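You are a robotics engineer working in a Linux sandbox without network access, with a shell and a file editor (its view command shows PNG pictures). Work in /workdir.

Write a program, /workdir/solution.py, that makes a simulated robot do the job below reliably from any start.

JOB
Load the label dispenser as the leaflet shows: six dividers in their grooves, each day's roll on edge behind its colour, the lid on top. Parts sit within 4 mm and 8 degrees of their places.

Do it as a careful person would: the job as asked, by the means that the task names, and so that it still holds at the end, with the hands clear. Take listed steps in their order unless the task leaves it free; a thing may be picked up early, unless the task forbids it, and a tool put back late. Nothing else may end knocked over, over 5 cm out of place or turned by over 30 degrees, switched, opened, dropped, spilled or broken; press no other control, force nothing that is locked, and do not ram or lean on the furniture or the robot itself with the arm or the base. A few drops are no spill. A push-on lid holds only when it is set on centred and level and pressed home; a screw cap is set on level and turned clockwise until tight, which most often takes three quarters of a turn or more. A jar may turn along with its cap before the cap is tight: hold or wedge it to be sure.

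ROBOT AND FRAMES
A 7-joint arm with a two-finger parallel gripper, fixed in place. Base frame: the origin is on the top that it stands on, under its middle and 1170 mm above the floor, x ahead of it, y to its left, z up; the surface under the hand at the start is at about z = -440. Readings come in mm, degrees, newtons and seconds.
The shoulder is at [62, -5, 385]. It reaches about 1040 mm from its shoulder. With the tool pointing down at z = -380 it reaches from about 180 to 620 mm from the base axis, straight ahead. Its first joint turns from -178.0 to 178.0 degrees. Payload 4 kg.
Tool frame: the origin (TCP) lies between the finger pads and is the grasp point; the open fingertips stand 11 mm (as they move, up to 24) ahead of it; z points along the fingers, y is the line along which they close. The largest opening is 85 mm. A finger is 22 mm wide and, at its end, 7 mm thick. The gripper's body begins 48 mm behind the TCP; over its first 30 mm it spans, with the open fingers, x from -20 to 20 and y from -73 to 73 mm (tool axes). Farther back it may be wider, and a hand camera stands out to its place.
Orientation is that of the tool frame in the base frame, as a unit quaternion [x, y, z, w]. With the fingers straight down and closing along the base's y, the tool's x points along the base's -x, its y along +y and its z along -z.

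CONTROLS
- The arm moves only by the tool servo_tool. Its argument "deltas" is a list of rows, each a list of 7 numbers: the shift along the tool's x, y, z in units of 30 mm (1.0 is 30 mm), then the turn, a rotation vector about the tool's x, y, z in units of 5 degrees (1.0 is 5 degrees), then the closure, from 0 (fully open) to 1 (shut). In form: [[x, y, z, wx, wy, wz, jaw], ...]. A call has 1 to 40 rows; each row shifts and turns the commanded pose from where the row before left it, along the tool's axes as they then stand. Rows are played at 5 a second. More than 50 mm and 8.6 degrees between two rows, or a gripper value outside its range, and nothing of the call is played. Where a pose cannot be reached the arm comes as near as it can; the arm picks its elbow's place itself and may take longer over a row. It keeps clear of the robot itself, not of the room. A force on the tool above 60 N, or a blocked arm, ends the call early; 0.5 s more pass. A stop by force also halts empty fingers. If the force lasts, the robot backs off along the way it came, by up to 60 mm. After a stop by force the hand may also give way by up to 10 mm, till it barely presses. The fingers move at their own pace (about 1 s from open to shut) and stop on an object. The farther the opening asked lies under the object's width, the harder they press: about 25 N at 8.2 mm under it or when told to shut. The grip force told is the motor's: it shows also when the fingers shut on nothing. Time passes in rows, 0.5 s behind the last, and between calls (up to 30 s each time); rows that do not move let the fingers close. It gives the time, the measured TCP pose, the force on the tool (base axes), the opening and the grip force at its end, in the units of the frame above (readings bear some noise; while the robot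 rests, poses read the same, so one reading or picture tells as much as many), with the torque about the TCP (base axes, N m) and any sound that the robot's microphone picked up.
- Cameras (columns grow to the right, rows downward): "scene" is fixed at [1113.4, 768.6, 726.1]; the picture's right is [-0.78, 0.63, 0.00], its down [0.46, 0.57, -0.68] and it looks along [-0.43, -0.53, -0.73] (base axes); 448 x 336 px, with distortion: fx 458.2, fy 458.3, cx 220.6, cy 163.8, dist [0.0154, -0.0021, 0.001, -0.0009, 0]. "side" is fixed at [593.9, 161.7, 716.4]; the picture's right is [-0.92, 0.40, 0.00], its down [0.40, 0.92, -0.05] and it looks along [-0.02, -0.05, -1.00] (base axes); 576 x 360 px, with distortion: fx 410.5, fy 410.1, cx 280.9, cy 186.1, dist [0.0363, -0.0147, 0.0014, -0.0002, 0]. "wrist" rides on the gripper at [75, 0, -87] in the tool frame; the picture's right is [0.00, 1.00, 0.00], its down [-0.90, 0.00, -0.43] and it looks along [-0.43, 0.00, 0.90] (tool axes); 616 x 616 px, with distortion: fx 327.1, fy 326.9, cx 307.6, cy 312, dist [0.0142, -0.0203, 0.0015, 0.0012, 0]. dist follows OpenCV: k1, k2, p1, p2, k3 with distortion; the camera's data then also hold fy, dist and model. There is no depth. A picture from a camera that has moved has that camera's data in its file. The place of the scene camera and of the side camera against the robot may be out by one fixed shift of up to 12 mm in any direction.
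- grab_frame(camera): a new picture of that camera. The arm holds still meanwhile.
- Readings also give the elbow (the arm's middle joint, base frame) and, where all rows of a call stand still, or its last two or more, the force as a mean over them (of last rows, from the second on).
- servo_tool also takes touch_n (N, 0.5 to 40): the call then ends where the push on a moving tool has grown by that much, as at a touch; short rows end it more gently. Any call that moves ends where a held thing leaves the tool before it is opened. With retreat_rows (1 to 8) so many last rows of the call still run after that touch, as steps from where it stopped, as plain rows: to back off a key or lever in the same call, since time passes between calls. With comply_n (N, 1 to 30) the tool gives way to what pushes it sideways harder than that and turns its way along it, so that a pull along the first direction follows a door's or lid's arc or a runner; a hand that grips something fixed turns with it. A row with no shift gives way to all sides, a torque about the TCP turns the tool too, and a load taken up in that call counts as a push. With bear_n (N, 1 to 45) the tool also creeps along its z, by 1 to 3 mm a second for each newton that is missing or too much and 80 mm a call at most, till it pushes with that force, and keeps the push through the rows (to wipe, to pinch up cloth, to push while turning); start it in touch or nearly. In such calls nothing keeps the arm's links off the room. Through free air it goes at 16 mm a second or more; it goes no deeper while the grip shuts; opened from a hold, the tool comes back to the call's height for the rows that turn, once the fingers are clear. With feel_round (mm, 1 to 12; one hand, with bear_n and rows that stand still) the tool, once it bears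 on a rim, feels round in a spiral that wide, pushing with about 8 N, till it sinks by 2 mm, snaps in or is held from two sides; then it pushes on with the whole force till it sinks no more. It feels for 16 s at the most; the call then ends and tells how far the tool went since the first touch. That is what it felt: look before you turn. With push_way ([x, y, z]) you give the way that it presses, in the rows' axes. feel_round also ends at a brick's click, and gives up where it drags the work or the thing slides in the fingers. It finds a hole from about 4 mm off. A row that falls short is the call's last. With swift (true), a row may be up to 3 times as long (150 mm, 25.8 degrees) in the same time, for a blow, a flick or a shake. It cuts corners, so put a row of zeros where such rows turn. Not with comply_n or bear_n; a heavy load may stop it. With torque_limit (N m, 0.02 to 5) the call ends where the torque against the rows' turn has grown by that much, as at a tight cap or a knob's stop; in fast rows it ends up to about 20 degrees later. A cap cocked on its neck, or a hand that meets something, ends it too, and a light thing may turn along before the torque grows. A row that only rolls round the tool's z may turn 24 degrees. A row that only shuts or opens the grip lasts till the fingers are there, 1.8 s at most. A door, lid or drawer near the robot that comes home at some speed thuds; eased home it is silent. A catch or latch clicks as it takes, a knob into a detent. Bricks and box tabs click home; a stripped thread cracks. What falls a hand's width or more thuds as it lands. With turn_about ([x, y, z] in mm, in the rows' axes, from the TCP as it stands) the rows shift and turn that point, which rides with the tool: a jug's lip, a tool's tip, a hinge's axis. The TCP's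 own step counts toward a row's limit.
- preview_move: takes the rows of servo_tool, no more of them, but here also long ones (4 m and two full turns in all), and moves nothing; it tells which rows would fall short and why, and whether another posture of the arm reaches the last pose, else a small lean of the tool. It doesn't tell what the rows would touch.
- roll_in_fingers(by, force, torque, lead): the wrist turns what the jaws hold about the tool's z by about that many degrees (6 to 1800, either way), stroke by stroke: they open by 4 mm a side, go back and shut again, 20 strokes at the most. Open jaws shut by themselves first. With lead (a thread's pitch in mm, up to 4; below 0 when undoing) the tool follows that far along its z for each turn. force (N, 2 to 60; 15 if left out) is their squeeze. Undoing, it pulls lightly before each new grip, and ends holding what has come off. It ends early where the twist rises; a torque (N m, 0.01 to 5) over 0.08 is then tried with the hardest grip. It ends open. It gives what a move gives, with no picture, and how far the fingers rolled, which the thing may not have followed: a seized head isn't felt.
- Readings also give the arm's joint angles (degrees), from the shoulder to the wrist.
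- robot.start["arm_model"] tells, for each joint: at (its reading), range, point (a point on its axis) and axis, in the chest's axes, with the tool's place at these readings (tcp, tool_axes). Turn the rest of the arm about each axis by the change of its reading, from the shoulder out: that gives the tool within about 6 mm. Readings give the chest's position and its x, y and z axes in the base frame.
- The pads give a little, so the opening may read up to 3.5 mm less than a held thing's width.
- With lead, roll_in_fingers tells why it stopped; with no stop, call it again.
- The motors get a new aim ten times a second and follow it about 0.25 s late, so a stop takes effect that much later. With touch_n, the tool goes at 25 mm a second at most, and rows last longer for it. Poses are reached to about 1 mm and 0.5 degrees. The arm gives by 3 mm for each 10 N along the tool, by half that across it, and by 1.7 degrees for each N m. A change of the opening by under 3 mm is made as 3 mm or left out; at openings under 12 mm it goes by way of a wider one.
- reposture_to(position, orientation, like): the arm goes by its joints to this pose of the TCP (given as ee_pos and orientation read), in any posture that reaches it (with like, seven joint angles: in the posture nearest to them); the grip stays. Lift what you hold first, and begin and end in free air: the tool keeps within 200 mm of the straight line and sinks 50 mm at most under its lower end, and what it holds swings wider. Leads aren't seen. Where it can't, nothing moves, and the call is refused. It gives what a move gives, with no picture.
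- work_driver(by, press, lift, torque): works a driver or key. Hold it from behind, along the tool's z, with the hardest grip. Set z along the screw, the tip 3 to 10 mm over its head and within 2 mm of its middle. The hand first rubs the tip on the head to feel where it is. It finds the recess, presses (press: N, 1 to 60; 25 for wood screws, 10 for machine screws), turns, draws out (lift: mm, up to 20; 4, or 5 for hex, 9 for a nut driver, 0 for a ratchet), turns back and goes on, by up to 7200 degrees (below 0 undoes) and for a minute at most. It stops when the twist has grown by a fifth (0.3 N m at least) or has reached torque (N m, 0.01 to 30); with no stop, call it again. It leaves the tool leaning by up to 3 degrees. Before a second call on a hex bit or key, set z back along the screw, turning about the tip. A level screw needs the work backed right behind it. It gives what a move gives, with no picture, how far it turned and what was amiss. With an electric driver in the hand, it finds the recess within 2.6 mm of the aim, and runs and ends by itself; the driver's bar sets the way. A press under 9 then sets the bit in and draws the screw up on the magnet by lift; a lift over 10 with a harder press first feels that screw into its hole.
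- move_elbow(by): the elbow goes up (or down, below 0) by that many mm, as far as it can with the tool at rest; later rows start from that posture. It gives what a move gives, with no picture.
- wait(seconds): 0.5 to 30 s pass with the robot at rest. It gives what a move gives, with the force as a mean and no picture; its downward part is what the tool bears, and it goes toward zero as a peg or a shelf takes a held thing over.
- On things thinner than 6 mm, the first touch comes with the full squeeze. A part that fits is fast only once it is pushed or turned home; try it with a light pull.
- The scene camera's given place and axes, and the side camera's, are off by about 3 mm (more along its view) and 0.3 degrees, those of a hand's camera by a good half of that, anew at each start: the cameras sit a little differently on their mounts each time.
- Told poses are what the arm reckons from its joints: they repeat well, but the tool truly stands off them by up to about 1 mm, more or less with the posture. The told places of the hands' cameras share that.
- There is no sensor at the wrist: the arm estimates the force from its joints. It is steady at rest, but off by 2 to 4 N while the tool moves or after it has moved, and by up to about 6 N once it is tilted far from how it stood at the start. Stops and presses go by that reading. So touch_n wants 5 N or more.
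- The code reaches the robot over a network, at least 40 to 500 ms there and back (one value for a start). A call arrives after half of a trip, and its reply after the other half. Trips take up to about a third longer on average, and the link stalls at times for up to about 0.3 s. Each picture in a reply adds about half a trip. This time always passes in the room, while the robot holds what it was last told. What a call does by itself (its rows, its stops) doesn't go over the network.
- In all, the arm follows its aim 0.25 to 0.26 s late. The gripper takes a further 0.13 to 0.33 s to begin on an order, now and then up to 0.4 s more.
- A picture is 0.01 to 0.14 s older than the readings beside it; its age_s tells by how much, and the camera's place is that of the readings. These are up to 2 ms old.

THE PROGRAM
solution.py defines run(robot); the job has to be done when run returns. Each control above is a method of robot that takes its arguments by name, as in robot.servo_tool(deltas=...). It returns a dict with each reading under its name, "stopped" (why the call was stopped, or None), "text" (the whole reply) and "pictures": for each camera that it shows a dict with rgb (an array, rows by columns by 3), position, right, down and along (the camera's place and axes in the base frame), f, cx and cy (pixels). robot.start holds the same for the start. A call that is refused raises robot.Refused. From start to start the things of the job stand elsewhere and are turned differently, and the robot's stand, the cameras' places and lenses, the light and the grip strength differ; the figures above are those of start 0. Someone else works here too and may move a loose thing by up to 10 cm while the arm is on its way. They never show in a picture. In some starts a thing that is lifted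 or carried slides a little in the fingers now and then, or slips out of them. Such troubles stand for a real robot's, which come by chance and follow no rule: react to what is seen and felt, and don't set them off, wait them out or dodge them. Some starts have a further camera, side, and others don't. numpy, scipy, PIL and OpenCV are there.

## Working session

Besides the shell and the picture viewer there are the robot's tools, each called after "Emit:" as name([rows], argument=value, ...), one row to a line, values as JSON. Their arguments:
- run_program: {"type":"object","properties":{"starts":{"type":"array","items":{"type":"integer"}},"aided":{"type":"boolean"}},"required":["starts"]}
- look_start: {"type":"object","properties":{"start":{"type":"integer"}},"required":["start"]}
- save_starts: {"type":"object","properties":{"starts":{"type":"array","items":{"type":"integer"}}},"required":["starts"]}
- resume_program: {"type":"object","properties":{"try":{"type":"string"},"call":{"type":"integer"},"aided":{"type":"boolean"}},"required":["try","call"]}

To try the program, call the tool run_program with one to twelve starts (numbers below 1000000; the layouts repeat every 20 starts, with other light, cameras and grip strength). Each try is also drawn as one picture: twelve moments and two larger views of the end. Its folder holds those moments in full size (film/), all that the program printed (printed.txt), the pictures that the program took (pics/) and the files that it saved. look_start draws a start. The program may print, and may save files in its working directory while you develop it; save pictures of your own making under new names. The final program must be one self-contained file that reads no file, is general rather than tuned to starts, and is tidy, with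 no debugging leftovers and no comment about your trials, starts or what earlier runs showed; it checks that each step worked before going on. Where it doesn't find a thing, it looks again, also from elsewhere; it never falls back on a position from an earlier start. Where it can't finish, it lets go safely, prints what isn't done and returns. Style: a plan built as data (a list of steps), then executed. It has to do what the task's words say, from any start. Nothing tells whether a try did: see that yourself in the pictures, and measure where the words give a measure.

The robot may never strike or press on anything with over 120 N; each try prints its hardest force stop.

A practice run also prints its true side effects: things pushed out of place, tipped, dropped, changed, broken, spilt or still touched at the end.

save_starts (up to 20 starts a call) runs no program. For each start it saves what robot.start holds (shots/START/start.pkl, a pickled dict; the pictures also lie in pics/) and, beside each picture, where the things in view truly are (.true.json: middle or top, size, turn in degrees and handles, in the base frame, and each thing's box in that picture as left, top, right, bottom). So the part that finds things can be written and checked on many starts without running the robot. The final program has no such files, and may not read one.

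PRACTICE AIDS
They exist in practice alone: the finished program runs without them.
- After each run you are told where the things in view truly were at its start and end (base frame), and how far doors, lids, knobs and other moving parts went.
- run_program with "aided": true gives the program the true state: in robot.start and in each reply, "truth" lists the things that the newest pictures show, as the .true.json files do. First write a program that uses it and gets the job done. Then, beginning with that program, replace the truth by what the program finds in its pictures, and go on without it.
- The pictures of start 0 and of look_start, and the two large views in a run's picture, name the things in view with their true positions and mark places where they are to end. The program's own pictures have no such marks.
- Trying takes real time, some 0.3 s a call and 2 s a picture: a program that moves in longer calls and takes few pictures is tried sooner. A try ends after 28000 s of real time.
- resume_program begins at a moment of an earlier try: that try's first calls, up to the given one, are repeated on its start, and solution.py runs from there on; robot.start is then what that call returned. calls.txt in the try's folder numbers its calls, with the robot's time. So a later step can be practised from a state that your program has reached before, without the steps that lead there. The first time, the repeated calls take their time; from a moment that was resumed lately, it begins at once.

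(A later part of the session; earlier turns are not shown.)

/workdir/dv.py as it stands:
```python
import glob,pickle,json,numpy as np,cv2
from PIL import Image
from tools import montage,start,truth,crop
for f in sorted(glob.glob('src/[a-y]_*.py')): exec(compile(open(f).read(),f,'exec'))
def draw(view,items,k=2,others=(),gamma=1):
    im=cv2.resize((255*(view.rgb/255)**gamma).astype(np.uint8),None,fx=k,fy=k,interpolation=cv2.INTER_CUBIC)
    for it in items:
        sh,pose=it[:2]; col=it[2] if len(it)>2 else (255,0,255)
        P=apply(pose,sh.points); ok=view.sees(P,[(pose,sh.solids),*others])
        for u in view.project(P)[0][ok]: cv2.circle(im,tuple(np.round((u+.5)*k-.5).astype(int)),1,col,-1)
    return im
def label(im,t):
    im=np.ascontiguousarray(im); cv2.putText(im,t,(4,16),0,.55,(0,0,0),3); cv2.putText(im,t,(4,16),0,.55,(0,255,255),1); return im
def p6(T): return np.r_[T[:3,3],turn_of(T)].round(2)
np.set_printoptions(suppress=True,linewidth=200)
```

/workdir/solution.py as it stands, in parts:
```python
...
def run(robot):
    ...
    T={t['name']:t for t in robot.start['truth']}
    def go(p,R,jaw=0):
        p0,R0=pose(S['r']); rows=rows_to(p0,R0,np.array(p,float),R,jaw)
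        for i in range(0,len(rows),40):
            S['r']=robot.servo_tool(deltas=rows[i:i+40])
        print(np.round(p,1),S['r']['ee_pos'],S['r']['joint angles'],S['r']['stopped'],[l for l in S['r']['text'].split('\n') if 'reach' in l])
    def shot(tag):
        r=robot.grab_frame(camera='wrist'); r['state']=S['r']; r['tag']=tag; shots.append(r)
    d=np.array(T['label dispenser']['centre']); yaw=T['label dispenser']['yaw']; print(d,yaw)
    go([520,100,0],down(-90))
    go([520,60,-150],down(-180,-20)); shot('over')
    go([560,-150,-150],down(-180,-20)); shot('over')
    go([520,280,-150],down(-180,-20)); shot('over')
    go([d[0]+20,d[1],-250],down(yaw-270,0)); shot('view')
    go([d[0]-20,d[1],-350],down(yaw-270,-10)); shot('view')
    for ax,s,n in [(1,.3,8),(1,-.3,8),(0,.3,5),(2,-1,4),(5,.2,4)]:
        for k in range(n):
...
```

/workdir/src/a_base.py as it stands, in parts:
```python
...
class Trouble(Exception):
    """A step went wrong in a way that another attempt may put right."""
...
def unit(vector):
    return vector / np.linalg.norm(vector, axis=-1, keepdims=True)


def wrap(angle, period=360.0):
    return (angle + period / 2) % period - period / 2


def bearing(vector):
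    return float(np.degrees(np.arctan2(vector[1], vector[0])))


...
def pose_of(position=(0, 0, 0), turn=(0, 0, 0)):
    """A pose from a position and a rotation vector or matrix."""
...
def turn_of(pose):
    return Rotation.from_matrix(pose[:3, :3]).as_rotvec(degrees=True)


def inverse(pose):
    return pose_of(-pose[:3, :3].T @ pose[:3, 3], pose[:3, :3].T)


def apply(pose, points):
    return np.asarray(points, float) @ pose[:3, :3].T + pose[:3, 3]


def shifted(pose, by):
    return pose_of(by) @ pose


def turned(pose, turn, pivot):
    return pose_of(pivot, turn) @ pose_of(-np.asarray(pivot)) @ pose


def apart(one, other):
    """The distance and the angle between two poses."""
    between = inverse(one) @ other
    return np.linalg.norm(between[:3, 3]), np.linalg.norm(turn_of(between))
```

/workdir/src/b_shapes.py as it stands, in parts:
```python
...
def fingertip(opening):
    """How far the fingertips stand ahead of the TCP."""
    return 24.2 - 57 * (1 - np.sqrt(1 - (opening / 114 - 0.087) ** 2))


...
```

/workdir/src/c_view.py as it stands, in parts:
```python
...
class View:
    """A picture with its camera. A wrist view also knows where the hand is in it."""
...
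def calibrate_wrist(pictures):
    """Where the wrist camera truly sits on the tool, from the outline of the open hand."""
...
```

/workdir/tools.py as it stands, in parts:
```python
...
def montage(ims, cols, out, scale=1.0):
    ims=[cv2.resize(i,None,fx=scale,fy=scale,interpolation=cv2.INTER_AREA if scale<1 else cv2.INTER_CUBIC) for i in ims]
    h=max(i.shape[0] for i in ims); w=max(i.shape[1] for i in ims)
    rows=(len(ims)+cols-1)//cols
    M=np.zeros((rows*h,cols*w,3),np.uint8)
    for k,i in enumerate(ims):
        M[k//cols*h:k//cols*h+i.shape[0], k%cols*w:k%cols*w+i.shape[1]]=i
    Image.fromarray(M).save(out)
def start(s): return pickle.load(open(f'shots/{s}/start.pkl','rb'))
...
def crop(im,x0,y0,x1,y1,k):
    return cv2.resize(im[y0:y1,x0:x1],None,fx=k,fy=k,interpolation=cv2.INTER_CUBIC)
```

```bash
cd /workdir && df -h . | tail -1; ls runs/004_start4 runs/004_start4/pics | head -20; cat runs/004_start4/pics/$(ls runs/004_start4/pics | grep json | head -1); echo; cat runs/004_start4/printed.txt | cut -c1-220 | head -40; cat > t2.py <<'E'
from dv import *
for s in range(20):
    S=start(s); R=Rotation.from_quat(S['orientation']).as_matrix(); p=np.array(S['ee_pos']); j=np.array(S['joint angles'])
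    sh=np.array(S['chest position'])+np.array(S['arm_model']['point'][0])*[1,1,0]
    h=bearing(R[:,0]); b=bearing(p-sh)
    print(s,p,round(h),round(b),'rel',round(wrap(h-b)),j,sh.round(), R[2,2].round(2), list(S['pictures']))
import pickle
sh=pickle.load(open('runs/004_start4/shots.pkl','rb')); print(sh[0]['state']['text']); print(sh[0]['text'])
E
python t2.py
```

```text
/dev/vda        252G  1.6G   80G   2% /
runs/004_start4:
calls.txt
film
film.png
pics
printed.txt
shots.pkl
solution.py

runs/004_start4/pics:
000_scene.json
000_scene.png
000_side.json
000_side.png
000_wrist.json
000_wrist.png
004_wrist.json
004_wrist.png
006_wrist.json
006_wrist.png
{"position": [868.7, 651.0, 523.7], "right": [-0.8341, 0.5516, 0.0], "down": [0.4394, 0.6645, -0.6044], "along": [-0.3334, -0.5042, -0.7966], "f": 439.5, "cx": 220.6, "cy": 163.8, "fy": 439.6, "dist": [0.0154, -0.0021, 0.001, -0.0009, 0], "model": "radial", "age_s": 0.019}
[ 629.   52. -405.] 96.0
[520 100   0] [520.3, 99.9, 0.5] [17.6, 58.8, 8.5, 100.7, -20.0, 22.1, 95.4] None []
[ 520   60 -150] [520.6, 59.1, -150.1] [-15.5, 89.0, -30.5, 108.6, -34.8, -44.3, 51.2] None []
[ 560 -150 -150] [559.9, -149.6, -148.7] [-35.1, 83.2, -19.6, 98.0, -25.0, -19.4, 60.4] None []
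[ 520  280 -150] [520.0, 280.3, -151.4] [13.2, 90.9, -38.3, 91.4, -60.7, -47.6, 54.1] None []
[ 649.   52. -250.] [649.4, 51.2, -250.0] [-11.3, 107.1, -47.3, 46.3, -109.0, -47.6, 152.0] None []
[ 609.   52. -350.] [609.6, 53.1, -350.0] [-9.1, 113.0, -31.0, 52.5, -93.5, -23.8, 126.0] None []
[ 609.   22. -350.] [608.8, 23.1, -349.4] [-12.8, 112.7, -30.5, 53.5, -93.3, -22.5, 129.2] None []
[ 609.   82. -350.] [608.8, 82.2, -350.2] [-5.9, 113.3, -31.5, 51.8, -93.0, -24.2, 123.5] None []
[ 609.   22. -350.] [609.2, 22.2, -349.7] [-13.3, 113.0, -31.4, 53.0, -94.1, -23.1, 130.7] None []
[ 609.   82. -350.] [609.0, 81.9, -350.4] [-5.9, 113.3, -31.5, 51.8, -92.8, -24.3, 123.3] None []
[ 609.   22. -350.] [608.4, 22.3, -350.2] [-13.4, 113.0, -31.1, 53.4, -93.4, -22.4, 130.3] None []
[ 609.   82. -350.] [608.8, 82.0, -350.1] [-6.3, 113.4, -32.1, 51.7, -93.3, -24.4, 124.0] None []
[ 629.   52. -250.] [628.7, 52.2, -249.5] [-11.7, 99.8, -31.3, 67.1, -92.4, -26.3, 121.3] None []
[ 629.   52. -290.] [628.7, 52.2, -266.7] [-18.1, 109.2, -50.6, 58.5, -89.1, -41.2, 175.5] None ['out of reach, approached as far as the arm can: row 6 (row 6: joint 7 at its end (1 is at the shoulder); short by 2.0 mm a
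[ 629.   52. -290.] [629.7, 52.5, -290.1] [-12.3, 113.2, -53.5, 44.5, -98.7, -48.4, 149.2] None []
[ 629.   52. -290.] [629.0, 51.8, -289.9] [-11.5, 111.5, -48.3, 45.4, -103.9, -45.5, 59.4] None []
[ 700  -50 -300] [699.1, -50.9, -301.0] [-19.0, 116.5, -56.6, 33.2, -99.6, -40.7, 166.1] None []
[ 700  -50 -310] [700.8, -49.4, -309.2] [-18.3, 117.7, -57.3, 31.2, -100.1, -40.0, 167.5] None []
[ 700  -50 -320] [699.5, -49.6, -320.3] [-17.2, 119.3, -58.3, 28.1, -100.9, -39.7, 169.8] None []
[ 700  -50 -330] [700.4, -50.3, -329.7] [-15.8, 121.0, -60.1, 23.9, -102.4, -39.9, 173.8] None []
[ 700  -50 -340] [699.9, -50.2, -340.4] [-14.5, 124.2, -71.4, 19.7, -93.5, -41.7, 175.8] None []
0 [427.2 212.6 120.6] -180 30 rel 150 [ 20.8  41.4 -13.2 110.5  17.7  29.9 133.9] [ 60.  -0. 385.] -1.0 ['scene', 'wrist', 'side']
1 [ 469.6 -274.   354. ] 180 -34 rel -146 [ -18.9   28.    23.9   81.1  -11.4   73.1 -136.4] [ 60.  -0. 385.] -1.0 ['scene', 'wrist', 'side']
2 [542.2 -33.6 119.7] 180 -4 rel -176 [  21.1   50.8   41.1   99.8  -44.2   46.9 -138.7] [ 60.   0. 385.] -1.0 ['scene', 'wrist', 'side']
3 [519.4 242.9 119.9] 180 28 rel 152 [ 18.3  49.5 -15.8  90.3  17.7  42.8 137.9] [ 60.   0. 385.] -1.0 ['scene', 'wrist', 'side']
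4 [401.3 393.2 120. ] 180 49 rel 131 [ 45.4  48.4  -5.8  90.4   6.5  41.5 125.8] [ 60.   0. 385.] -1.0 ['scene', 'wrist', 'side']
5 [ 447.7 -135.6  120.1] 180 -19 rel -161 [  -5.3   40.5   20.3  114.1  -26.9   29.9 -135.3] [ 60.   0. 385.] -1.0 ['scene', 'wrist', 'side']
6 [ 408.6 -139.6  120.4] 179 -22 rel -159 [ -10.    37.8   16.8  120.6  -25.1   25.  -134.2] [ 60.   0. 384.] -1.0 ['scene', 'wrist', 'side']
7 [ 376.3 -284.   275.5] 180 -42 rel -138 [ -37.1   23.8    6.9  102.2   -3.4   54.1 -134.6] [ 60.   0. 385.] -1.0 ['scene', 'wrist', 'side']
8 [428.4 -46.  120.1] 180 -7 rel -173 [  13.7   39.5   29.4  121.8  -40.7   28.6 -133.1] [ 60.   0. 385.] -1.0 ['scene', 'wrist', 'side']
9 [444.1 325.7 120.3] 180 40 rel 140 [ 35.2  47.1  -8.1  94.1   9.3  39.4 132.1] [ 60.   0. 385.] -1.0 ['scene', 'wrist', 'side']
10 [ 317.1 -322.3  280.3] -180 -51 rel -128 [ -49.    22.     3.5  104.1   -1.6   53.9 -126.7] [ 60.   0. 385.] -1.0 ['scene', 'wrist', 'side']
11 [ 250.9 -348.2  255.3] 180 -61 rel -119 [ -58.4   22.5    4.   109.1   -2.1   48.4 -116.5] [ 60.   0. 385.] -1.0 ['scene', 'wrist', 'side']
12 [542.3  39.5 341. ] 180 5 rel 175 [-26.1  36.7 -53.8  82.6  29.9  75.6 150.5] [ 60.   0. 385.] -1.0 ['scene', 'wrist', 'side']
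13 [ 472.  -341.8  120.1] 180 -40 rel -140 [ -35.6   49.4    7.2   87.5   -7.9   43.6 -133.9] [ 60.  -0. 385.] -1.0 ['scene', 'wrist', 'side']
14 [ 559.9 -272.9  119.4] -180 -29 rel -151 [ -15.2   54.5   25.2   79.9  -26.4   51.3 -131.9] [ 60.   0. 385.] -1.0 ['scene', 'wrist', 'side']
15 [577.7 164.8 119.7] 180 18 rel 162 [ -0.7  55.6 -33.2  84.5  35.6  50.7 136. ] [ 60.   0. 385.] -1.0 ['scene', 'wrist', 'side']
16 [367.1 251.3 119.9] 180 39 rel 141 [ 33.6  39.   -7.7 115.9  11.3  25.7 130.2] [ 60.  -0. 385.] -1.0 ['scene', 'wrist', 'side']
17 [313.  405.  120.1] 180 58 rel 122 [ 53.1  44.9  -7.4  99.8   8.8  35.9 114.5] [ 60.   0. 385.] -1.0 ['scene', 'wrist', 'side']
18 [ 395.5 -267.4  120. ] 180 -39 rel -141 [ -34.2   40.7    6.6  110.    -8.7   29.7 -133.2] [ 60.   0. 385.] -1.0 ['scene', 'wrist', 'side']
19 [ 328.7 -464.4  254.4] -180 -60 rel -120 [ -58.2   38.2    3.3   80.5   -2.3   61.3 -118. ] [ 60.  -0. 385.] -1.0 ['scene', 'wrist', 'side']
time_s: 6.5
ee_pos: [520.6, 59.1, -150.1]
orientation: [0.985, 0.001, 0.175, -0.001]
wrist_force: [-0.3, 1.8, 2.3]
moment: [-0.31, 0.24, -0.08]
gripper_width: 85.3
finger_force: 0.1
joint angles: [-15.5, 89.0, -30.5, 108.6, -34.8, -44.3, 51.2]
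elbow: [464.0, -118.0, 396.1]
joints allow a turn about the tool's z of: [280.0, -300.0]
chest position: [0.1, 0.2, 384.9]
chest axes: [[1.0, 0.0, 0.0], [0.0, 1.0, 0.0], [0.0, 0.0, 1.0]]
taken
```

```bash
cd /workdir && cat > src/d_arm.py <<'E'
# ---------------------------------------------------------------------------- the arm

FULL_OPENING, WRIST_LENGTH, NEAREST, FARTHEST = 85.0, 309.5, 262.0, 724.0


def tool_pose(position, heading, lean=(0, 0, 0)):
    """The tool pointing down with its camera towards heading, then leaned by a rotation vector."""
    return pose_of(position, lean) @ pose_of(turn=heading * Z) @ pose_of(turn=180 * X)


def lean_of(pose):
    axis = np.cross(-Z, pose[:3, 2])
    sine = np.linalg.norm(axis) + 1e-12
    return axis / sine * np.degrees(np.arctan2(sine, -pose[2, 2]))


def heading_of(pose):
    return bearing((pose_of(turn=-lean_of(pose)) @ pose)[:3, 0])


def rows_through(poses, opening):
    steps = [inverse(a) @ b for a, b in zip(poses, poses[1:])]
    return [[*map(float, step[:3, 3] / 30), *map(float, turn_of(step) / 5), 1 - opening / FULL_OPENING] for step in steps]


class Arm:
    """Moves the tool through poses and keeps track of the pose last commanded."""

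    def __init__(self, robot):
        self.robot, self.state = robot, robot.start
        self.aim, self.opening, self.mount = self.pose, FULL_OPENING, WRIST_MOUNT
        first_joint = np.array(robot.start["arm_model"]["point"][0])
        self.shoulder = np.array(robot.start["chest position"]) + first_joint * (1, 1, 0)

    @property
    def pose(self):
        return pose_of(self.state["ee_pos"], Rotation.from_quat(self.state["orientation"]).as_matrix())

    @property
    def width(self):
        return self.state["gripper_width"]

    def view(self, camera="wrist"):
        picture = self.robot.grab_frame(camera=camera)["pictures"][camera]
        return View(picture, self.mount, max(self.width, 0)) if camera == "wrist" else View(picture)

    def stretch(self, pose):
        """How far the wrist would be beyond its farthest place (above 0) or its nearest (below 0)."""
        distance = np.linalg.norm(apply(pose, -WRIST_LENGTH * Z) - self.shoulder)
        return distance - np.clip(distance, NEAREST, FARTHEST)

    def reachable(self, pose):
        """The pose, leaned as far as it takes to bring the wrist within reach."""
        outwards = np.cross(pose[:3, 3] - self.shoulder, Z)
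        for _ in range(90):
            stretch = self.stretch(pose)
            if abs(stretch) < 4:
                break
            pose = turned(pose, 0.5 * np.sign(stretch) * unit(outwards), pose[:3, 3])
        return pose

    def twist(self, pose):
        """The camera's heading, counted from straight away from the shoulder."""
        return wrap(heading_of(pose) - bearing(pose[:3, 3] - self.shoulder))

    def line(self, start, goal, stride, eased=True):
        """Poses on the way from start to goal. The camera never swings past the robot's side of the tool."""
        origin, run = start[:3, 3], goal[:3, 3] - start[:3, 3]
        sweep = wrap(bearing(goal[:3, 3] - self.shoulder) - bearing(origin - self.shoulder))
        turn, tilt = self.twist(goal) - self.twist(start) + sweep, lean_of(goal) - lean_of(start)
        if abs(wrap(turn)) < 15:
            turn = wrap(turn)
        size = max(np.linalg.norm(run) / stride, np.hypot(turn, np.linalg.norm(tilt)) / (stride / 5))
        count = max(1, int(np.ceil(size)))
        pace = np.minimum(1, 0.4 * np.minimum(np.arange(count + 2) + 1, np.arange(count + 2)[::-1] + 1))
        pace = pace if eased and count > 1 else np.ones(count)
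        shares = np.cumsum(pace)[:-1] / pace.sum()
        return [self.reachable(tool_pose(origin + s * run, heading_of(start) + s * turn, lean_of(start) + s * tilt))
                for s in shares] + [goal]

    def route(self, start, goals, stride, eased=True):
        poses = [start]
        for goal in goals:
            if max(apart(poses[-1], goal)) > 0.05:
                poses += self.line(poses[-1], goal, stride, eased)
        return poses

    def play(self, poses, **options):
        """Runs through the poses. Returns why the arm stopped early, or None."""
        for first in range(0, len(poses) - 1, 40):
            part = poses[first:first + 41]
            self.state = self.robot.servo_tool(deltas=rows_through(part, self.opening), **options)
            stopped = self.state["stopped"] or ("out of reach" if "out of reach" in self.state["text"] else None)
            if stopped:
                self.aim = self.pose
                return stopped
            self.aim = part[-1]
        return None

    def move(self, *goals, stride=36.0):
        """Moves through free air."""
        poses = self.route(self.aim, goals, stride)
        stopped = self.play(poses + poses[-1:])
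        if stopped:
            raise Trouble(f"the arm stopped: {stopped}")
        miss = inverse(self.aim) @ self.pose
        share = 0.25 if np.linalg.norm(miss[:3, 3]) < 3 else 1.0
        self.aim = self.aim @ pose_of(share * miss[:3, 3], share * turn_of(miss))

    def feel(self, goal, force, stride=4.0):
        """Moves slowly until it is there or touches. Returns how far short it ended."""
        stopped = self.play(self.route(self.aim, [goal], stride, False), touch_n=force)
        if stopped and "touch" not in stopped:
            raise Trouble(f"the arm stopped: {stopped}")
        return float(np.linalg.norm(self.pose[:3, 3] - goal[:3, 3]))

    def grip(self, opening):
        self.opening = float(opening)
        self.play([self.aim] * 3)

    def can_follow(self, goals):
        """Whether the joints allow a way through these poses."""
        for stride in (120, 200, 400):
            poses = self.route(self.aim, goals, stride, False)
            if len(poses) <= 41:
                break
        reply = self.robot.preview_move(deltas=rows_through(poses, self.opening))
        return "short" not in reply["text"]
E
cat > src/f_job.py <<'E'
# ---------------------------------------------------------------------------- the work

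CRUISE = 158.0


@dataclass
class Kind:
    """How one kind of part is handled."""
    shape: Shape
    width: float
    open_to: float
    release_to: float
    tips: float
    closes_along: np.ndarray
    top: float
    leans: np.ndarray
    entry: float


DIVIDERS = Kind(DIVIDER, 3, 20, 15, 8.0, X, DIVIDER_HEIGHT / 2, X, RIM - FLOOR)
ROLLS = Kind(ROLL, 55, 70, 61, -9.0, Y, ROLL_RADIUS, X, END_TOP - FLOOR)
LIDS = Kind(LID, 14, 40, 34, 18.0, Y, HANDLE_TOP, X, LID_SKIRT)


@dataclass
class Part:
    name: str
    kind: Kind
    pose: np.ndarray


def seat(x, z):
    return pose_of((x, 0, z))


class Job:
    def __init__(self, robot):
        self.arm = Arm(robot)
        self.table, self.dispenser, self.parts = 0.0, None, []

    def bodies(self, but=None):
        bodies = [(p.pose, p.kind.shape.solids) for p in self.parts if p is not but]
        return bodies + ([] if but == "dispenser" else [(self.dispenser, DISPENSER.solids)])

    def above(self, pose, height=CRUISE):
        return self.arm.reachable(shifted(pose, (self.table + height - pose[2, 3]) * Z))

    def travel(self, goal):
        arm = self.arm
        rise = [self.above(arm.aim)] if arm.aim[2, 3] < self.table + CRUISE - 5 else []
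        arm.move(*rise, goal)

    def grips(self, part, target):
        """Tool poses in the part's frame that reach both the part and its place, the best first."""
        kind, arm, found = part.kind, self.arm, []
        for heading in (bearing(kind.closes_along) - 90, bearing(kind.closes_along) + 90):
            options = []
            for lean, aside in itertools.product(range(-30, 31, 2), range(-6, 7, 2)):
                grip = tool_pose(kind.tips * Z, heading, lean * X + aside * Y * 0) @ pose_of(-fingertip(kind.width) * Z)
                stretch = max(abs(arm.stretch(p @ grip)) for p in (part.pose, target))
                options.append((abs(lean) + 4 * abs(aside) + 10 * stretch, grip))
            cost, grip = min(options, key=lambda o: o[0])
            found.append((max(abs(arm.twist(p @ grip)) for p in (part.pose, target)), grip))
        return [grip for _, grip in sorted(found, key=lambda o: o[0])]

    def locate(self, part, view, spread):
        found = fit(part.kind.shape, part.pose, [view], spread, self.bodies(part))
        note("locate", part.name, found, part.pose)
        part.pose = found.pose
        return found

    def locate_dispenser(self, view, spread):
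        found = fit(DISPENSER, self.dispenser, [view], spread, self.bodies("dispenser"))
        note("locate", "dispenser", found, self.dispenser)
        self.dispenser = found.pose

    def put(self, part, place):
        arm, kind = self.arm, part.kind
        for grip in self.grips(part, self.dispenser @ place):
            take, give = part.pose @ grip, self.dispenser @ place @ grip
            if arm.can_follow([self.above(take), take, self.above(take), self.above(give), give]):
                break
        arm.opening = kind.open_to
        self.travel(self.above(take))
        self.locate(part, arm.view(), (3, 3, 0.3, 0.1, 0.1, 2))
        clear = kind.top - kind.tips + 18
        arm.move(shifted(part.pose @ grip, clear * Z))
        self.locate(part, arm.view(), (1, 1, 0.3, 0.1, 0.1, 1))
        arm.move(shifted(part.pose @ grip, (clear - 8) * Z))
        note("down", arm.feel(part.pose @ grip, 8), arm.state["stopped"])
        arm.grip(0)
        note("grip", arm.width, arm.state["finger_force"])
        arm.move(shifted(arm.aim, 20 * Z), stride=10)
        self.travel(self.above(self.dispenser @ place @ grip))
        for spread, gap in (((3, 3, 0.3, 0.05, 0.05, 1.5), 14), ((1, 1, 0.3, 0.05, 0.05, 0.5), 5)):
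            view = arm.view()
            part.pose = view.tool @ inverse(grip)
            self.locate_dispenser(view, spread)
            note("in hand", fit(kind.shape, part.pose, [view], (1, 2, 2, 2, 1, 1)), part.pose)
            arm.move(shifted(self.dispenser @ place @ grip, (kind.entry + gap) * Z))
        note("seat", arm.feel(shifted(self.dispenser @ place @ grip, -2 * Z), 7), arm.state["stopped"], arm.state["wrist_force"])
        arm.view()
        arm.grip(kind.release_to)
        part.pose = self.dispenser @ place
        arm.move(shifted(arm.aim, 25 * Z), stride=12)
        arm.move(self.above(arm.aim))
        self.locate(part, arm.view(), (1.5, 1.5, 1.5, 1, 1, 1))


def run(robot):
    job = Job(robot)
    arm = job.arm
    arm.mount = calibrate_wrist([robot.start["pictures"]["wrist"]])
    survey(job)
    dividers = sorted((p for p in job.parts if p.kind is DIVIDERS), key=lambda p: apart(p.pose, job.dispenser)[0])
    named = {p.name: p for p in job.parts}
    for k, part in enumerate(dividers):
        job.put(part, seat(PITCH * (k - 2.5), FLOOR + DIVIDER_HEIGHT / 2))
    for k, day in enumerate(DAYS):
        job.put(named[day], seat(PITCH * (k - 3), FLOOR + ROLL_RADIUS))
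    job.put(named["lid"], seat(0, END_TOP - LID_SKIRT))
E
cat > src/z_dev.py <<'E'


import pickle as _pickle, time as _time
_LOG = []
_ROBOT = [None]


def note(*args):
    out = []
    args = list(args)
    for i, a in enumerate(args):
        if isinstance(a, Fit):
            d = inverse(args[i + 1]) @ a.pose
            out.append(f"sup {a.support:.2f} n {a.count} moved {np.r_[d[:3, 3], turn_of(d)].round(1).tolist()}")
        elif isinstance(a, np.ndarray) and a.shape == (4, 4):
            continue
        elif isinstance(a, float):
            out.append(f"{a:.2f}")
        else:
            out.append(str(a))
    _LOG.append(("note", _ROBOT[0].n, args and [a.pose if isinstance(a, Fit) else a for a in args]))
    print(_ROBOT[0].n, *out)


class _Proxy:
    def __init__(self, robot):
        self._r, self.start, self.Refused, self.n, self.truth = robot, robot.start, robot.Refused, 0, robot.start.get("truth")

    def __getattr__(self, name):
        def call(**kw):
            self.n += 1
            r = getattr(self._r, name)(**kw)
            _LOG.append((name, self.n, kw, {k: v for k, v in r.items() if k != "pictures"},
                         {c: {**p, "rgb": cv2.imencode(".png", np.asarray(p["rgb"]))[1]} for c, p in (r.get("pictures") or {}).items()}))
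            if r.get("truth"):
                self.truth = r["truth"]
            if name == "preview_move":
                print(self.n, "PREVIEW", r["text"][:300].replace("\n", " | "))
            elif name != "grab_frame" and (r.get("stopped") or "out of reach" in r["text"] or "sound" in r["text"]):
                print(self.n, "   >>", r.get("stopped"), [l[:200] for l in r["text"].split("\n") if "reach" in l or "sound" in l], r["joint angles"])
            return r
        return call


def survey(job):
    arm = job.arm
    T = {(t["name"], tuple(t["centre"])): t for t in arm.robot.truth}.values()
    D = [t for t in T if t["name"] == "label dispenser"][0]
    job.table = D["foot_top_z"][0]
    job.dispenser = pose_of((*D["centre"][:2], job.table), D["yaw"] * Z)
    for t in T:
        c = t["centre"][:2]
        if t["name"] == "divider":
            job.parts.append(Part("divider", DIVIDERS, pose_of((*c, job.table + 36), t["yaw"] * Z)))
        elif "roll" in t["name"]:
            job.parts.append(Part(t["name"].split()[0].capitalize(), ROLLS, pose_of((*c, job.table + 33.5), (t["yaw"] + 90) * Z)))
        elif "lid" in t["name"]:
            job.parts.append(Part("lid", LIDS, pose_of((*c, job.table), t["yaw"] * Z)))
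    high = max(arm.aim[2, 3], job.table + 330)
    arm.move(shifted(arm.aim, (high - arm.aim[2, 3]) * Z))
    b = bearing(job.dispenser[:3, 3] - arm.shoulder)
    arm.move(arm.reachable(tool_pose((*job.dispenser[:2, 3], high), b)))
    arm.view()
    arm.move(arm.reachable(tool_pose((*job.dispenser[:2, 3], job.table + 330), b)))
    arm.view()


_run = run


def run(robot):
    _ROBOT[0] = _Proxy(robot)
    _LOG.append(("start", 0, {}, {k: v for k, v in robot.start.items() if k != "pictures"},
                 {c: {**p, "rgb": cv2.imencode(".png", np.asarray(p["rgb"]))[1]} for c, p in (robot.start.get("pictures") or {}).items()}))
    try:
        _run(_ROBOT[0])
    finally:
        _pickle.dump(_LOG, open("log.pkl", "wb"))
E
cat > build.sh <<'E'
#!/bin/bash
# build.sh dev | final
cd /workdir
if [ "$1" = final ]; then python - <<'P'
import glob,re
t="\n\n".join(open(f).read().strip("\n")+"\n" for f in sorted(glob.glob('src/[a-y]_*.py')))
t="".join(l for l in t.splitlines(True) if not re.match(r'\s*note\(',l))
open('solution.py','w').write(t)
P
else python - <<'P'
import glob
open('solution.py','w').write("\n\n".join(open(f).read().strip("\n")+"\n" for f in sorted(glob.glob('src/[a-z]_*.py'))))
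P
fi
python -c "import solution" && wc -l solution.py
E
chmod +x build.sh; ./build.sh dev
```

```text
689 solution.py
```

Emit:
run_program(starts=[0], aided=true)

```text
start 0: the program crashed; ended at 67 s after 40 calls; force stops 0; side effects: dl divider1 is still touched; picture: runs/005_start0/film.png
truly, at the start (base frame, mm): label dispenser middle [612.0, 56.0, -405.0], turned 75.0 degrees; divider middle [450.0, 219.0, -404.0], turned 82.0 degrees; divider middle [455.0, 252.0, -404.0], turned 82.0 degrees; divider middle [459.0, 284.0, -404.0], turned 82.0 degrees; divider middle [464.0, 317.0, -404.0], turned 82.0 degrees; divider middle [468.0, 350.0, -404.0], turned 82.0 degrees; divider middle [473.0, 382.0, -404.0], turned 82.0 degrees; monday label roll middle [540.0, -125.0, -406.0], turned 5.0 degrees; tuesday label roll middle [549.0, -237.0, -406.0], turned 5.0 degrees; wednesday label roll middle [455.0, -161.0, -406.0], turned 5.0 degrees; thursday label roll middle [635.0, -202.0, -406.0], turned 5.0 degrees; friday label roll middle [545.0, -181.0, -406.0], turned 5.0 degrees; saturday label roll middle [459.0, -216.0, -406.0], turned 5.0 degrees; sunday label roll middle [630.0, -146.0, -406.0], turned 5.0 degrees; dispenser lid middle [462.0, 58.0, -422.0], turned 89.0 degrees
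truly, at the end (base frame, mm): label dispenser middle [611.0, 56.0, -405.0], turned 74.0 degrees; divider middle [589.0, -20.0, -405.0], turned 75.0 degrees; divider middle [598.0, 10.0, -405.0], turned 74.0 degrees; divider middle [459.0, 283.0, -404.0], turned 82.0 degrees; divider middle [463.0, 316.0, -404.0], turned 82.0 degrees; divider middle [468.0, 348.0, -404.0], turned 82.0 degrees; divider middle [472.0, 381.0, -404.0], turned 82.0 degrees; monday label roll middle [540.0, -125.0, -406.0], turned 5.0 degrees; tuesday label roll middle [549.0, -237.0, -406.0], turned 5.0 degrees; wednesday label roll middle [455.0, -161.0, -406.0], turned 5.0 degrees; thursday label roll middle [635.0, -202.0, -406.0], turned 5.0 degrees; friday label roll middle [545.0, -181.0, -406.0], turned 5.0 degrees; saturday label roll middle [459.0, -216.0, -406.0], turned 5.0 degrees; sunday label roll middle [630.0, -146.0, -406.0], turned 5.0 degrees; dispenser lid middle [462.0, 58.0, -422.0], turned 89.0 degrees; roll cradle middle [545.0, -181.0, -435.0], turned 95.0 degrees
6 PREVIEW every row is in reach
8 locate divider sup 0.84 n 172 moved [-0.1, -2.3, 0.0, 0.0, 0.1, 0.4]
10 locate divider sup 0.84 n 169 moved [-0.4, -0.3, 0.0, 0.0, 0.1, -0.0]
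12 down 1.16 None
13 grip 2.60 20.20
16 locate dispenser sup 0.81 n 678 moved [-0.2, 0.1, -0.2, -0.0, -0.0, -0.3]
16 in hand sup 0.84 n 71 moved [0.1, 2.2, 0.2, -0.1, -0.0, 0.1]
18 locate dispenser sup 0.78 n 531 moved [-0.1, 0.0, -0.1, -0.0, -0.0, -0.0]
18 in hand sup 0.82 n 73 moved [0.0, 2.3, 0.1, -0.2, -0.1, 0.1]
20 seat 2.13 None [-0.2, -0.6, 3.9]
25 locate divider sup 0.71 n 159 moved [0.3, -0.2, -0.0, 0.0, 0.2, 0.0]
26 PREVIEW every row is in reach
28 locate divider sup 0.89 n 170 moved [-1.5, -2.1, 0.0, 0.0, 0.0, 0.3]
30 locate divider sup 0.84 n 169 moved [-0.0, -0.3, 0.0, 0.0, 0.1, -0.1]
32 down 0.71 None
33 grip 2.60 19.90
36 locate dispenser sup 0.83 n 723 moved [0.2, 0.7, -0.4, -0.0, 0.0, -0.2]
36 in hand sup 0.87 n 68 moved [0.1, 2.1, 0.1, -0.1, -0.1, -0.0]
38 locate dispenser sup 0.75 n 572 moved [-0.2, -0.3, 0.3, -0.0, -0.0, 0.0]
38 in hand sup 0.71 n 76 moved [0.0, 1.5, -0.1, -0.1, -0.1, 0.1]
40    >> stopped in row 7: the force on the tool changed by as much as was asked; the commanded pose now lies on the row's line, as far along as the tool got [] [10.3, 114.0, 26.3, 39.1, -47.2, 33.5, 4.6]
Traceback (most recent call last):
  File "solution.py", line 687, in run
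    _run(_ROBOT[0])
    ~~~~^^^^^^^^^^^
  File "solution.py", line 608, in run
    job.put(part, seat(PITCH * (k - 2.5), FLOOR + DIVIDER_HEIGHT / 2))
    ~~~~~~~^^^^^^^^^^^^^^^^^^^^^^^^^^^^^^^^^^^^^^^^^^^^^^^^^^^^^^^^^^^
  File "solution.py", line 591, in put
    note("seat", arm.feel(shifted(self.dispenser @ place @ grip, -2 * Z), 7), arm.state["stopped"], arm.state["wrist_force"])
                 ~~~~~~~~^^^^^^^^^^^^^^^^^^^^^^^^^^^^^^^^^^^^^^^^^^^^^^^^^^^
  File "solution.py", line 474, in feel
    raise Trouble(f"the arm stopped: {stopped}")
<run_path>.Trouble: the arm stopped: stopped in row 7: the force on the tool changed by as much as was asked; the commanded pose now lies on the row's line, as far along as the tool got
```

```bash
cd /workdir && cat >> dv.py <<'E'
def load(run):
    d=run if '/' in str(run) else sorted(glob.glob(f'runs/{int(run):03d}_*'))[0]
    L=pickle.load(open(d+'/log.pkl','rb')); out=[]
    for e in L:
        if e[0]!='note':
            for p in e[4].values():
                if p['rgb'].ndim<3 or p['rgb'].shape[-1]==1: p['rgb']=cv2.imdecode(p['rgb'],1)
        out.append(e)
    return out
def views_of(L,mount=None):
    mount=calibrate_wrist([L[0][4]['wrist']]) if mount is None else mount
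    V={}; w=85
    for e in L:
        if e[0]=='note': continue
        w=e[3].get('gripper_width',w)
        if 'wrist' in e[4]: V[e[1]]=View(e[4]['wrist'],mount,max(w,0)); V[e[1]].truth=e[3].get('truth')
    return V
def notes(L,n): return [e[2] for e in L if e[0]=='note' and e[1]==n]
E
cat > t2.py <<'E'
from dv import *
L=load(5); V=views_of(L); m=calibrate_wrist([L[0][4]['wrist']]); print(p6(inverse(WRIST_MOUNT)@m))
ims=[]
for n in (8,10,16,18,21,25):
    it=[]
    for a in notes(L,n):
        if a[0]=='locate': it.append((DISPENSER if a[1]=='dispenser' else DIVIDER,a[2]))
        if a[0]=='in hand': it.append((DIVIDER,a[1],(0,255,0)))
    ims.append(label(draw(V[n],it,1),str(n)))
montage(ims,3,'v/a.png')
for e in L:
    if e[0]=='servo_tool': print(e[1],len(e[2]['deltas']),e[3]['time_s'],e[3]['ee_pos'],e[3]['joint angles'],e[3]['wrist_force'],e[3]['gripper_width'])
print([e for e in L if e[0]=='preview_move'][0][3])
E
python t2.py
```

```text
[ 0.72 -0.29 -1.15  0.01  0.07  0.05]
1 1 1.0 [427.1, 212.7, 120.6] [20.8, 41.4, -13.2, 110.5, 17.7, 29.9, 133.9] [0.0, 0.0, 0.0] 85.1
2 28 7.4 [612.6, 56.0, 120.6] [22.5, 54.1, 30.7, 83.2, -31.9, 51.6, 23.7] [-1.1, -0.1, -1.5] 85.1
4 10 10.8 [611.8, 56.1, -110.5] [16.9, 78.6, 20.7, 75.9, -39.9, 32.9, 28.3] [-0.2, -0.2, -0.3] 85.1
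7 11 14.7 [450.4, 219.4, -282.7] [34.7, 96.3, 8.1, 78.6, -58.3, 9.6, 14.6] [-0.7, -1.0, 0.4] 19.5
9 5 17.1 [453.4, 218.6, -332.4] [35.8, 103.5, 10.6, 69.7, -58.0, 12.3, 11.3] [-1.3, -0.6, -0.5] 19.5
11 2 19.0 [452.9, 218.1, -339.7] [35.9, 104.6, 10.9, 68.4, -57.9, 12.6, 10.8] [-1.3, -0.6, 0.0] 19.5
12 9 21.6 [452.3, 217.6, -372.8] [37.0, 109.7, 13.3, 61.8, -57.6, 15.0, 7.5] [-1.0, -0.1, 0.0] 19.5
13 2 23.4 [452.5, 218.0, -372.6] [37.3, 109.6, 13.2, 62.1, -57.8, 14.3, 7.4] [-1.1, 0.7, 0.3] 2.6
14 5 25.2 [452.8, 217.7, -352.0] [36.5, 106.4, 11.6, 66.3, -57.4, 12.8, 9.2] [-1.1, 1.0, -1.6] 2.6
15 15 29.1 [591.6, -21.3, -282.9] [8.5, 100.3, 21.2, 60.3, -50.1, 27.4, 19.3] [-0.3, 0.4, -0.7] 2.6
17 5 31.5 [590.4, -21.2, -342.1] [7.9, 109.5, 23.6, 48.1, -49.1, 29.8, 13.4] [-0.6, 0.5, 0.6] 2.6
19 2 33.3 [591.1, -21.6, -350.8] [7.5, 111.2, 24.4, 45.1, -48.7, 31.3, 12.1] [-1.6, 0.9, 0.9] 2.6
20 7 35.5 [592.2, -21.6, -373.7] [7.1, 115.1, 26.0, 39.2, -48.0, 32.1, 9.1] [-0.2, -0.6, 3.9] 2.6
22 2 38.0 [592.1, -21.6, -373.7] [7.1, 115.1, 25.9, 39.4, -48.0, 31.9, 9.2] [-0.3, -0.1, -1.3] 14.9
23 6 40.0 [590.6, -21.2, -350.8] [7.7, 111.2, 24.4, 45.1, -47.9, 31.2, 11.4] [-2.0, 0.2, -0.7] 14.9
24 5 41.9 [590.9, -21.0, -282.4] [7.8, 100.1, 20.1, 60.2, -47.7, 27.1, 17.7] [-0.1, 0.2, -0.9] 14.9
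27 12 46.2 [455.3, 251.8, -282.1] [39.7, 96.8, 11.5, 74.9, -55.5, 13.9, 5.3] [-1.5, -0.6, -1.6] 20.1
29 5 48.5 [457.2, 250.4, -332.0] [40.8, 104.3, 14.4, 65.4, -54.8, 17.2, 1.4] [-1.1, -0.6, 0.6] 20.1
31 2 50.3 [457.5, 250.0, -339.8] [40.9, 105.4, 14.8, 63.9, -54.7, 17.6, 0.8] [-1.1, -0.5, 0.5] 20.1
32 9 52.9 [457.7, 249.9, -372.0] [42.0, 110.7, 17.9, 57.0, -56.1, 20.3, -1.8] [-0.8, -1.2, 1.0] 20.1
33 2 54.7 [457.7, 250.1, -372.0] [42.0, 110.7, 17.8, 57.0, -56.2, 20.2, -1.7] [-0.9, -0.9, 1.2] 2.6
34 5 56.5 [457.6, 250.7, -352.2] [41.6, 107.5, 16.2, 61.3, -56.0, 18.8, 0.2] [-0.1, -0.9, -0.3] 2.6
35 15 60.4 [600.1, 9.0, -281.6] [11.9, 100.7, 22.2, 58.4, -49.2, 28.9, 13.8] [0.5, -0.6, -0.5] 2.6
37 5 62.8 [597.8, 10.3, -341.9] [10.9, 110.0, 24.1, 46.1, -48.3, 31.0, 8.9] [0.1, 0.9, 0.3] 2.6
39 2 64.6 [599.0, 9.7, -350.3] [10.8, 111.4, 24.7, 43.8, -48.0, 31.4, 7.7] [0.1, 0.3, -0.8] 2.6
40 7 66.8 [601.1, 9.4, -362.9] [10.3, 114.0, 26.3, 39.1, -47.2, 33.5, 4.6] [1.0, -0.1, 0.3] 2.6
{'stopped': None, 'text': 'every row is in reach', 'every row is in reach': '', 'truth': [{'name': 'label dispenser', 'centre': [612.0, 56.0, -405.0], 'size': [229.0, 84.0, 70.0], 'yaw': 75.0, 'tilt': 0, 'foot_top_z': [-440.0, -370.0]}, {'name': 'divider', 'centre': [450.0, 219.0, -404.0], 'size': [3.0, 75.0, 60.0], 'yaw': 82.0, 'tilt': 0, 'foot_top_z': [-434.0, -374.0]}, {'name': 'divider', 'centre': [455.0, 252.0, -404.0], 'size': [3.0, 75.0, 60.0], 'yaw': 82.0, 'tilt': 0, 'foot_top_z': [-434.0, -374.0]}, {'name': 'divider', 'centre': [459.0, 284.0, -404.0], 'size': [3.0, 75.0, 60.0], 'yaw': 82.0, 'tilt': 0, 'foot_top_z': [-434.0, -374.0]}, {'name': 'divider', 'centre': [464.0, 317.0, -404.0], 'size': [3.0, 75.0, 60.0], 'yaw': 82.0, 'tilt': 0, 'foot_top_z': [-434.0, -374.0]}, {'name': 'divider', 'centre':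 [468.0, 350.0, -404.0], 'size': [3.0, 75.0, 60.0], 'yaw': 82.0, 'tilt': 0, 'foot_top_z': [-434.0, -374.0]}, {'name': 'divider', 'centre': [473.0, 382.0, -404.0], 'size': [3.0, 75.0, 60.0], 'yaw': 82.0, 'tilt': 0, 'foot_top_z': [-434.0, -374.0]}, {'name': 'monday label roll', 'centre': [540.0, -125.0, -406.0], 'size': [55.0, 55.0, 25.0], 'yaw': 5.0, 'tilt': 90, 'foot_top_z': [-434.0, -379.0]}, {'name': 'tuesday label roll', 'centre': [549.0, -237.0, -406.0], 'size': [55.0, 55.0, 25.0], 'yaw': 5.0, 'tilt': 90, 'foot_top_z': [-434.0, -379.0]}, {'name': 'wednesday label roll', 'centre': [455.0, -161.0, -406.0], 'size': [55.0, 55.0, 25.0], 'yaw': 5.0, 'tilt': 90, 'foot_top_z': [-434.0, -379.0]}, {'name': 'thursday label roll', 'centre': [635.0, -202.0, -406.0], 'size': [55.0, 55.0, 25.0], 'yaw': 5.0, 'tilt': 90, 'foot_top_z': [-434.0, -379.0]}, {'name': 'friday label roll', 'centre': [545.0, -181.0, -406.0], 'size': [55.0, 55.0, 25.0], 'yaw': 5.0, 'tilt': 90, 'foot_top_z': [-434.0, -379.0]}, {'name': 'saturday label roll', 'centre': [459.0, -216.0, -406.0], 'size': [55.0, 55.0, 25.0], 'yaw': 5.0, 'tilt': 90, 'foot_top_z': [-434.0, -379.0]}, {'name': 'sunday label roll', 'centre': [630.0, -146.0, -406.0], 'size': [55.0, 55.0, 25.0], 'yaw': 5.0, 'tilt': 90, 'foot_top_z': [-434.0, -379.0]}, {'name': 'dispenser lid', 'centre': [462.0, 58.0, -422.0], 'size': [237.0, 92.0, 36.0], 'yaw': 89.0, 'tilt': 0, 'foot_top_z': [-440.0, -404.0]}, {'name': 'leaflet', 'centre': [292.0, 60.0, -307.0], 'size': [420.0, 193.0, 265.0], 'yaw': 90.0, 'tilt': 0, 'foot_top_z': [-440.0, -175.0]}]}
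```

View /workdir/v/a.png

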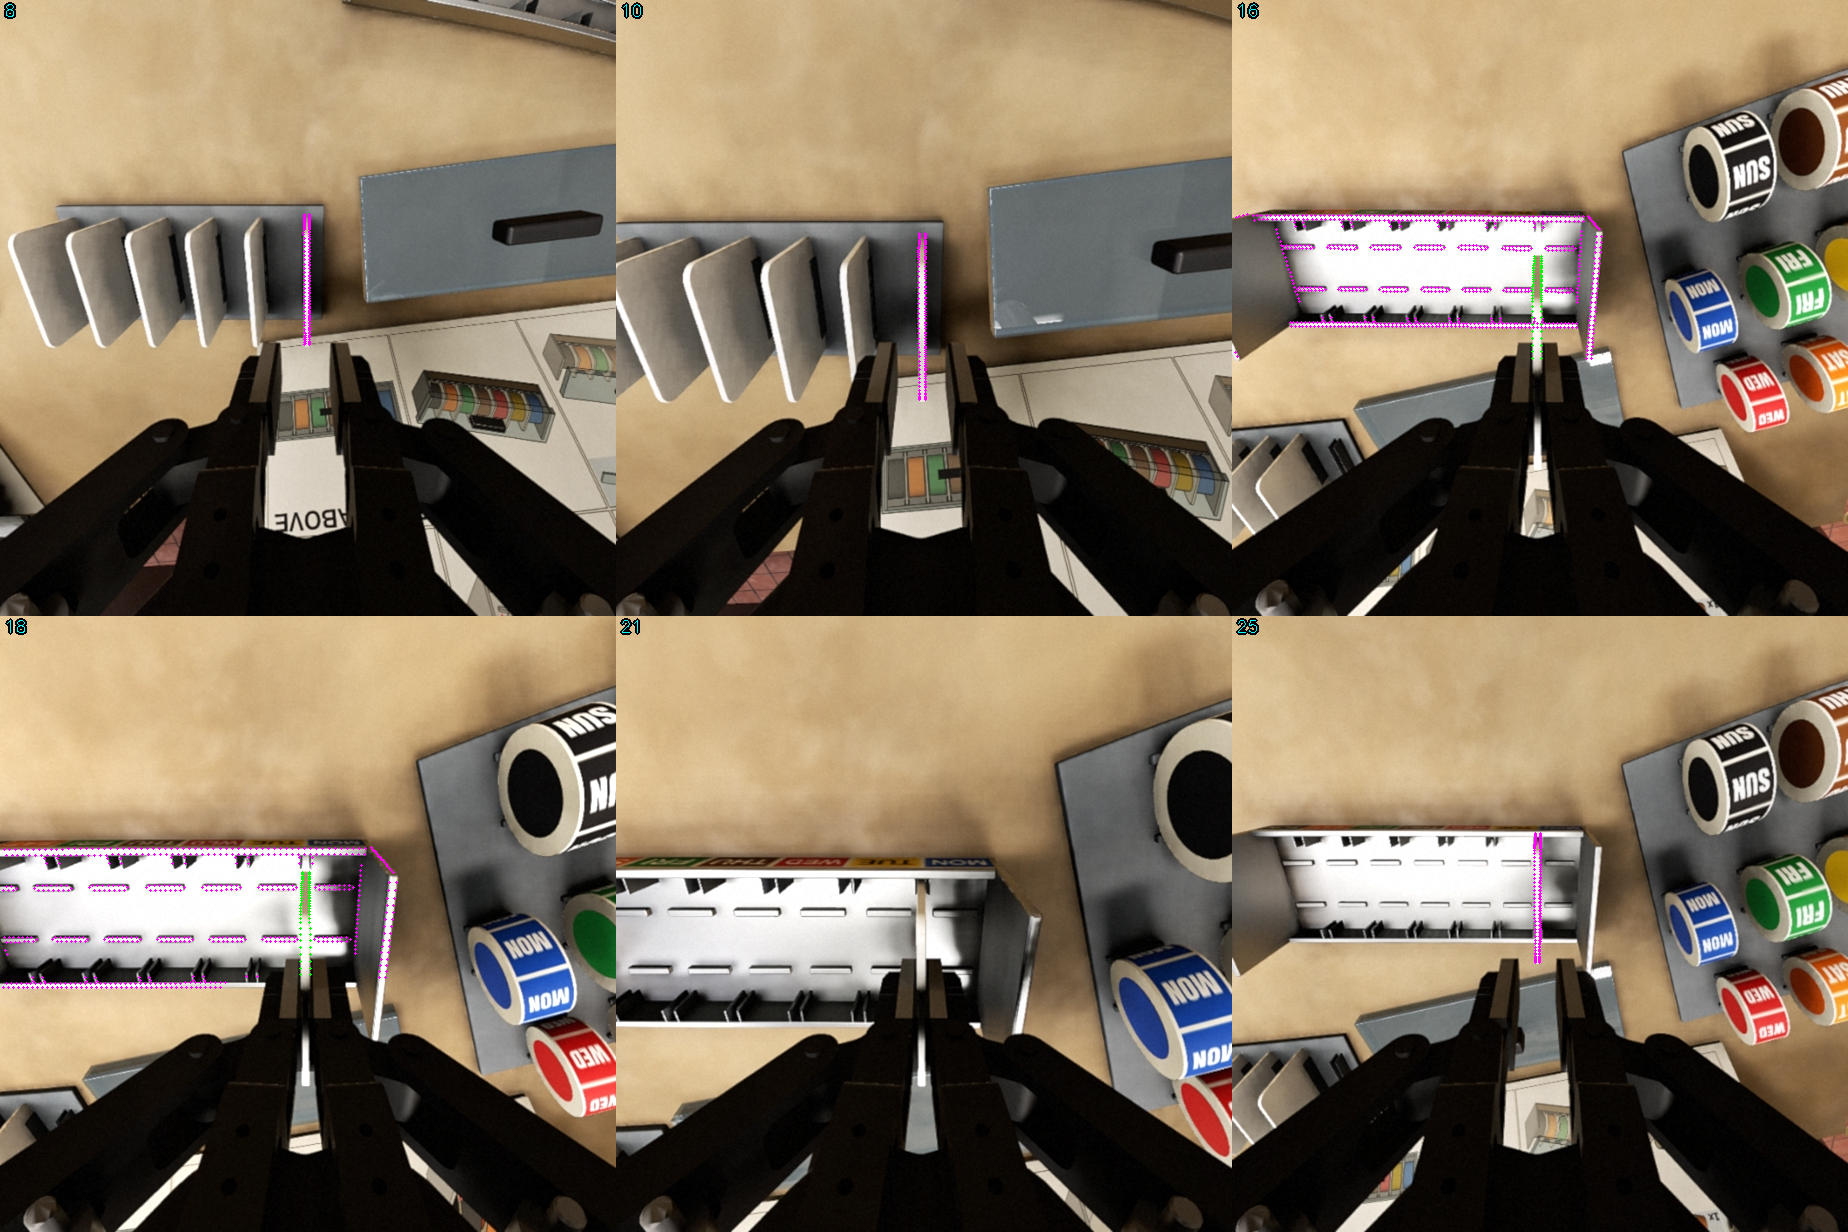

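```bash
cd /workdir && cat > t2.py <<'E'
from dv import *
L=load(5); V=views_of(L)
ims=[label(crop(V[n].rgb.astype(np.uint8),260,200,356,540,3),str(n)) for n in (16,18,21,36,38)]
montage(ims,5,'v/a.png')
for e in L:
    if e[0]=='servo_tool' and e[1] in (20,40): print(e[3]['text'])
    if e[0]!='note' and e[1] in (16,18,20,21,25,36,38,39,40): print(e[1],[(t['name'][:5],t['centre'],t['yaw'],t['tilt']) for t in e[3].get('truth',[]) if t['name'] in('divider','label dispenser') and t['centre'][1]<100])
E
python t2.py
```

```text
16 [('label', [612.0, 56.0, -405.0], 75.0, 0), ('divid', [589.0, -20.0, -314.0], 75.0, 0)]
18 [('label', [612.0, 56.0, -405.0], 75.0, 0), ('divid', [588.0, -20.0, -373.0], 75.0, 0)]
time_s: 35.5
ee_pos: [592.2, -21.6, -373.7]
orientation: [0.991, -0.132, 0.004, -0.001]
wrist_force: [-0.2, -0.6, 3.9]
moment: [0.1, -0.18, -0.18]
gripper_width: 2.6
finger_force: 19.7
joint angles: [7.1, 115.1, 26.0, 39.2, -48.0, 32.1, 9.1]
elbow: [438.0, 40.8, 204.0]
joints allow a turn about the tool's z of: [190.0, -200.0]
chest position: [0.1, -0.1, 384.7]
chest axes: [[1.0, 0.0, 0.0001], [0.0, 1.0, 0.0], [-0.0001, 0.0, 1.0]]
20 [('label', [611.0, 56.0, -405.0], 74.0, 0), ('divid', [589.0, -21.0, -405.0], 75.0, 0)]
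21 [('label', [611.0, 56.0, -405.0], 74.0, 0), ('divid', [589.0, -21.0, -405.0], 75.0, 0)]
25 [('label', [611.0, 56.0, -405.0], 74.0, 0), ('divid', [589.0, -20.0, -405.0], 75.0, 0)]
36 [('label', [611.0, 56.0, -405.0], 74.0, 0), ('divid', [589.0, -20.0, -405.0], 75.0, 0), ('divid', [597.0, 10.0, -318.0], 75.0, 2)]
38 [('label', [611.0, 56.0, -405.0], 74.0, 0), ('divid', [589.0, -20.0, -405.0], 75.0, 0), ('divid', [596.0, 11.0, -384.0], 75.0, 3)]
39 [('label', [611.0, 56.0, -405.0], 74.0, 0), ('divid', [589.0, -20.0, -405.0], 75.0, 0), ('divid', [597.0, 11.0, -393.0], 75.0, 3)]
time_s: 66.8
ee_pos: [601.1, 9.4, -362.9]
orientation: [0.991, -0.136, 0.002, -0.001]
wrist_force: [1.0, -0.1, 0.3]
moment: [-0.05, -0.11, -0.07]
gripper_width: 2.6
finger_force: 20.1
joint angles: [10.3, 114.0, 26.3, 39.1, -47.2, 33.5, 4.6]
elbow: [437.8, 63.0, 211.0]
joints allow a turn about the tool's z of: [180.0, -200.0]
chest position: [0.1, -0.1, 384.7]
chest axes: [[1.0, 0.0, 0.0], [0.0, 1.0, 0.0], [0.0, 0.0, 1.0]]
stopped in row 7: the force on the tool changed by as much as was asked; the commanded pose now lies on the row's line, as far along as the tool got
40 [('label', [611.0, 56.0, -405.0], 74.0, 0), ('divid', [589.0, -20.0, -405.0], 75.0, 0), ('divid', [598.0, 10.0, -405.0], 74.0, 0)]
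```

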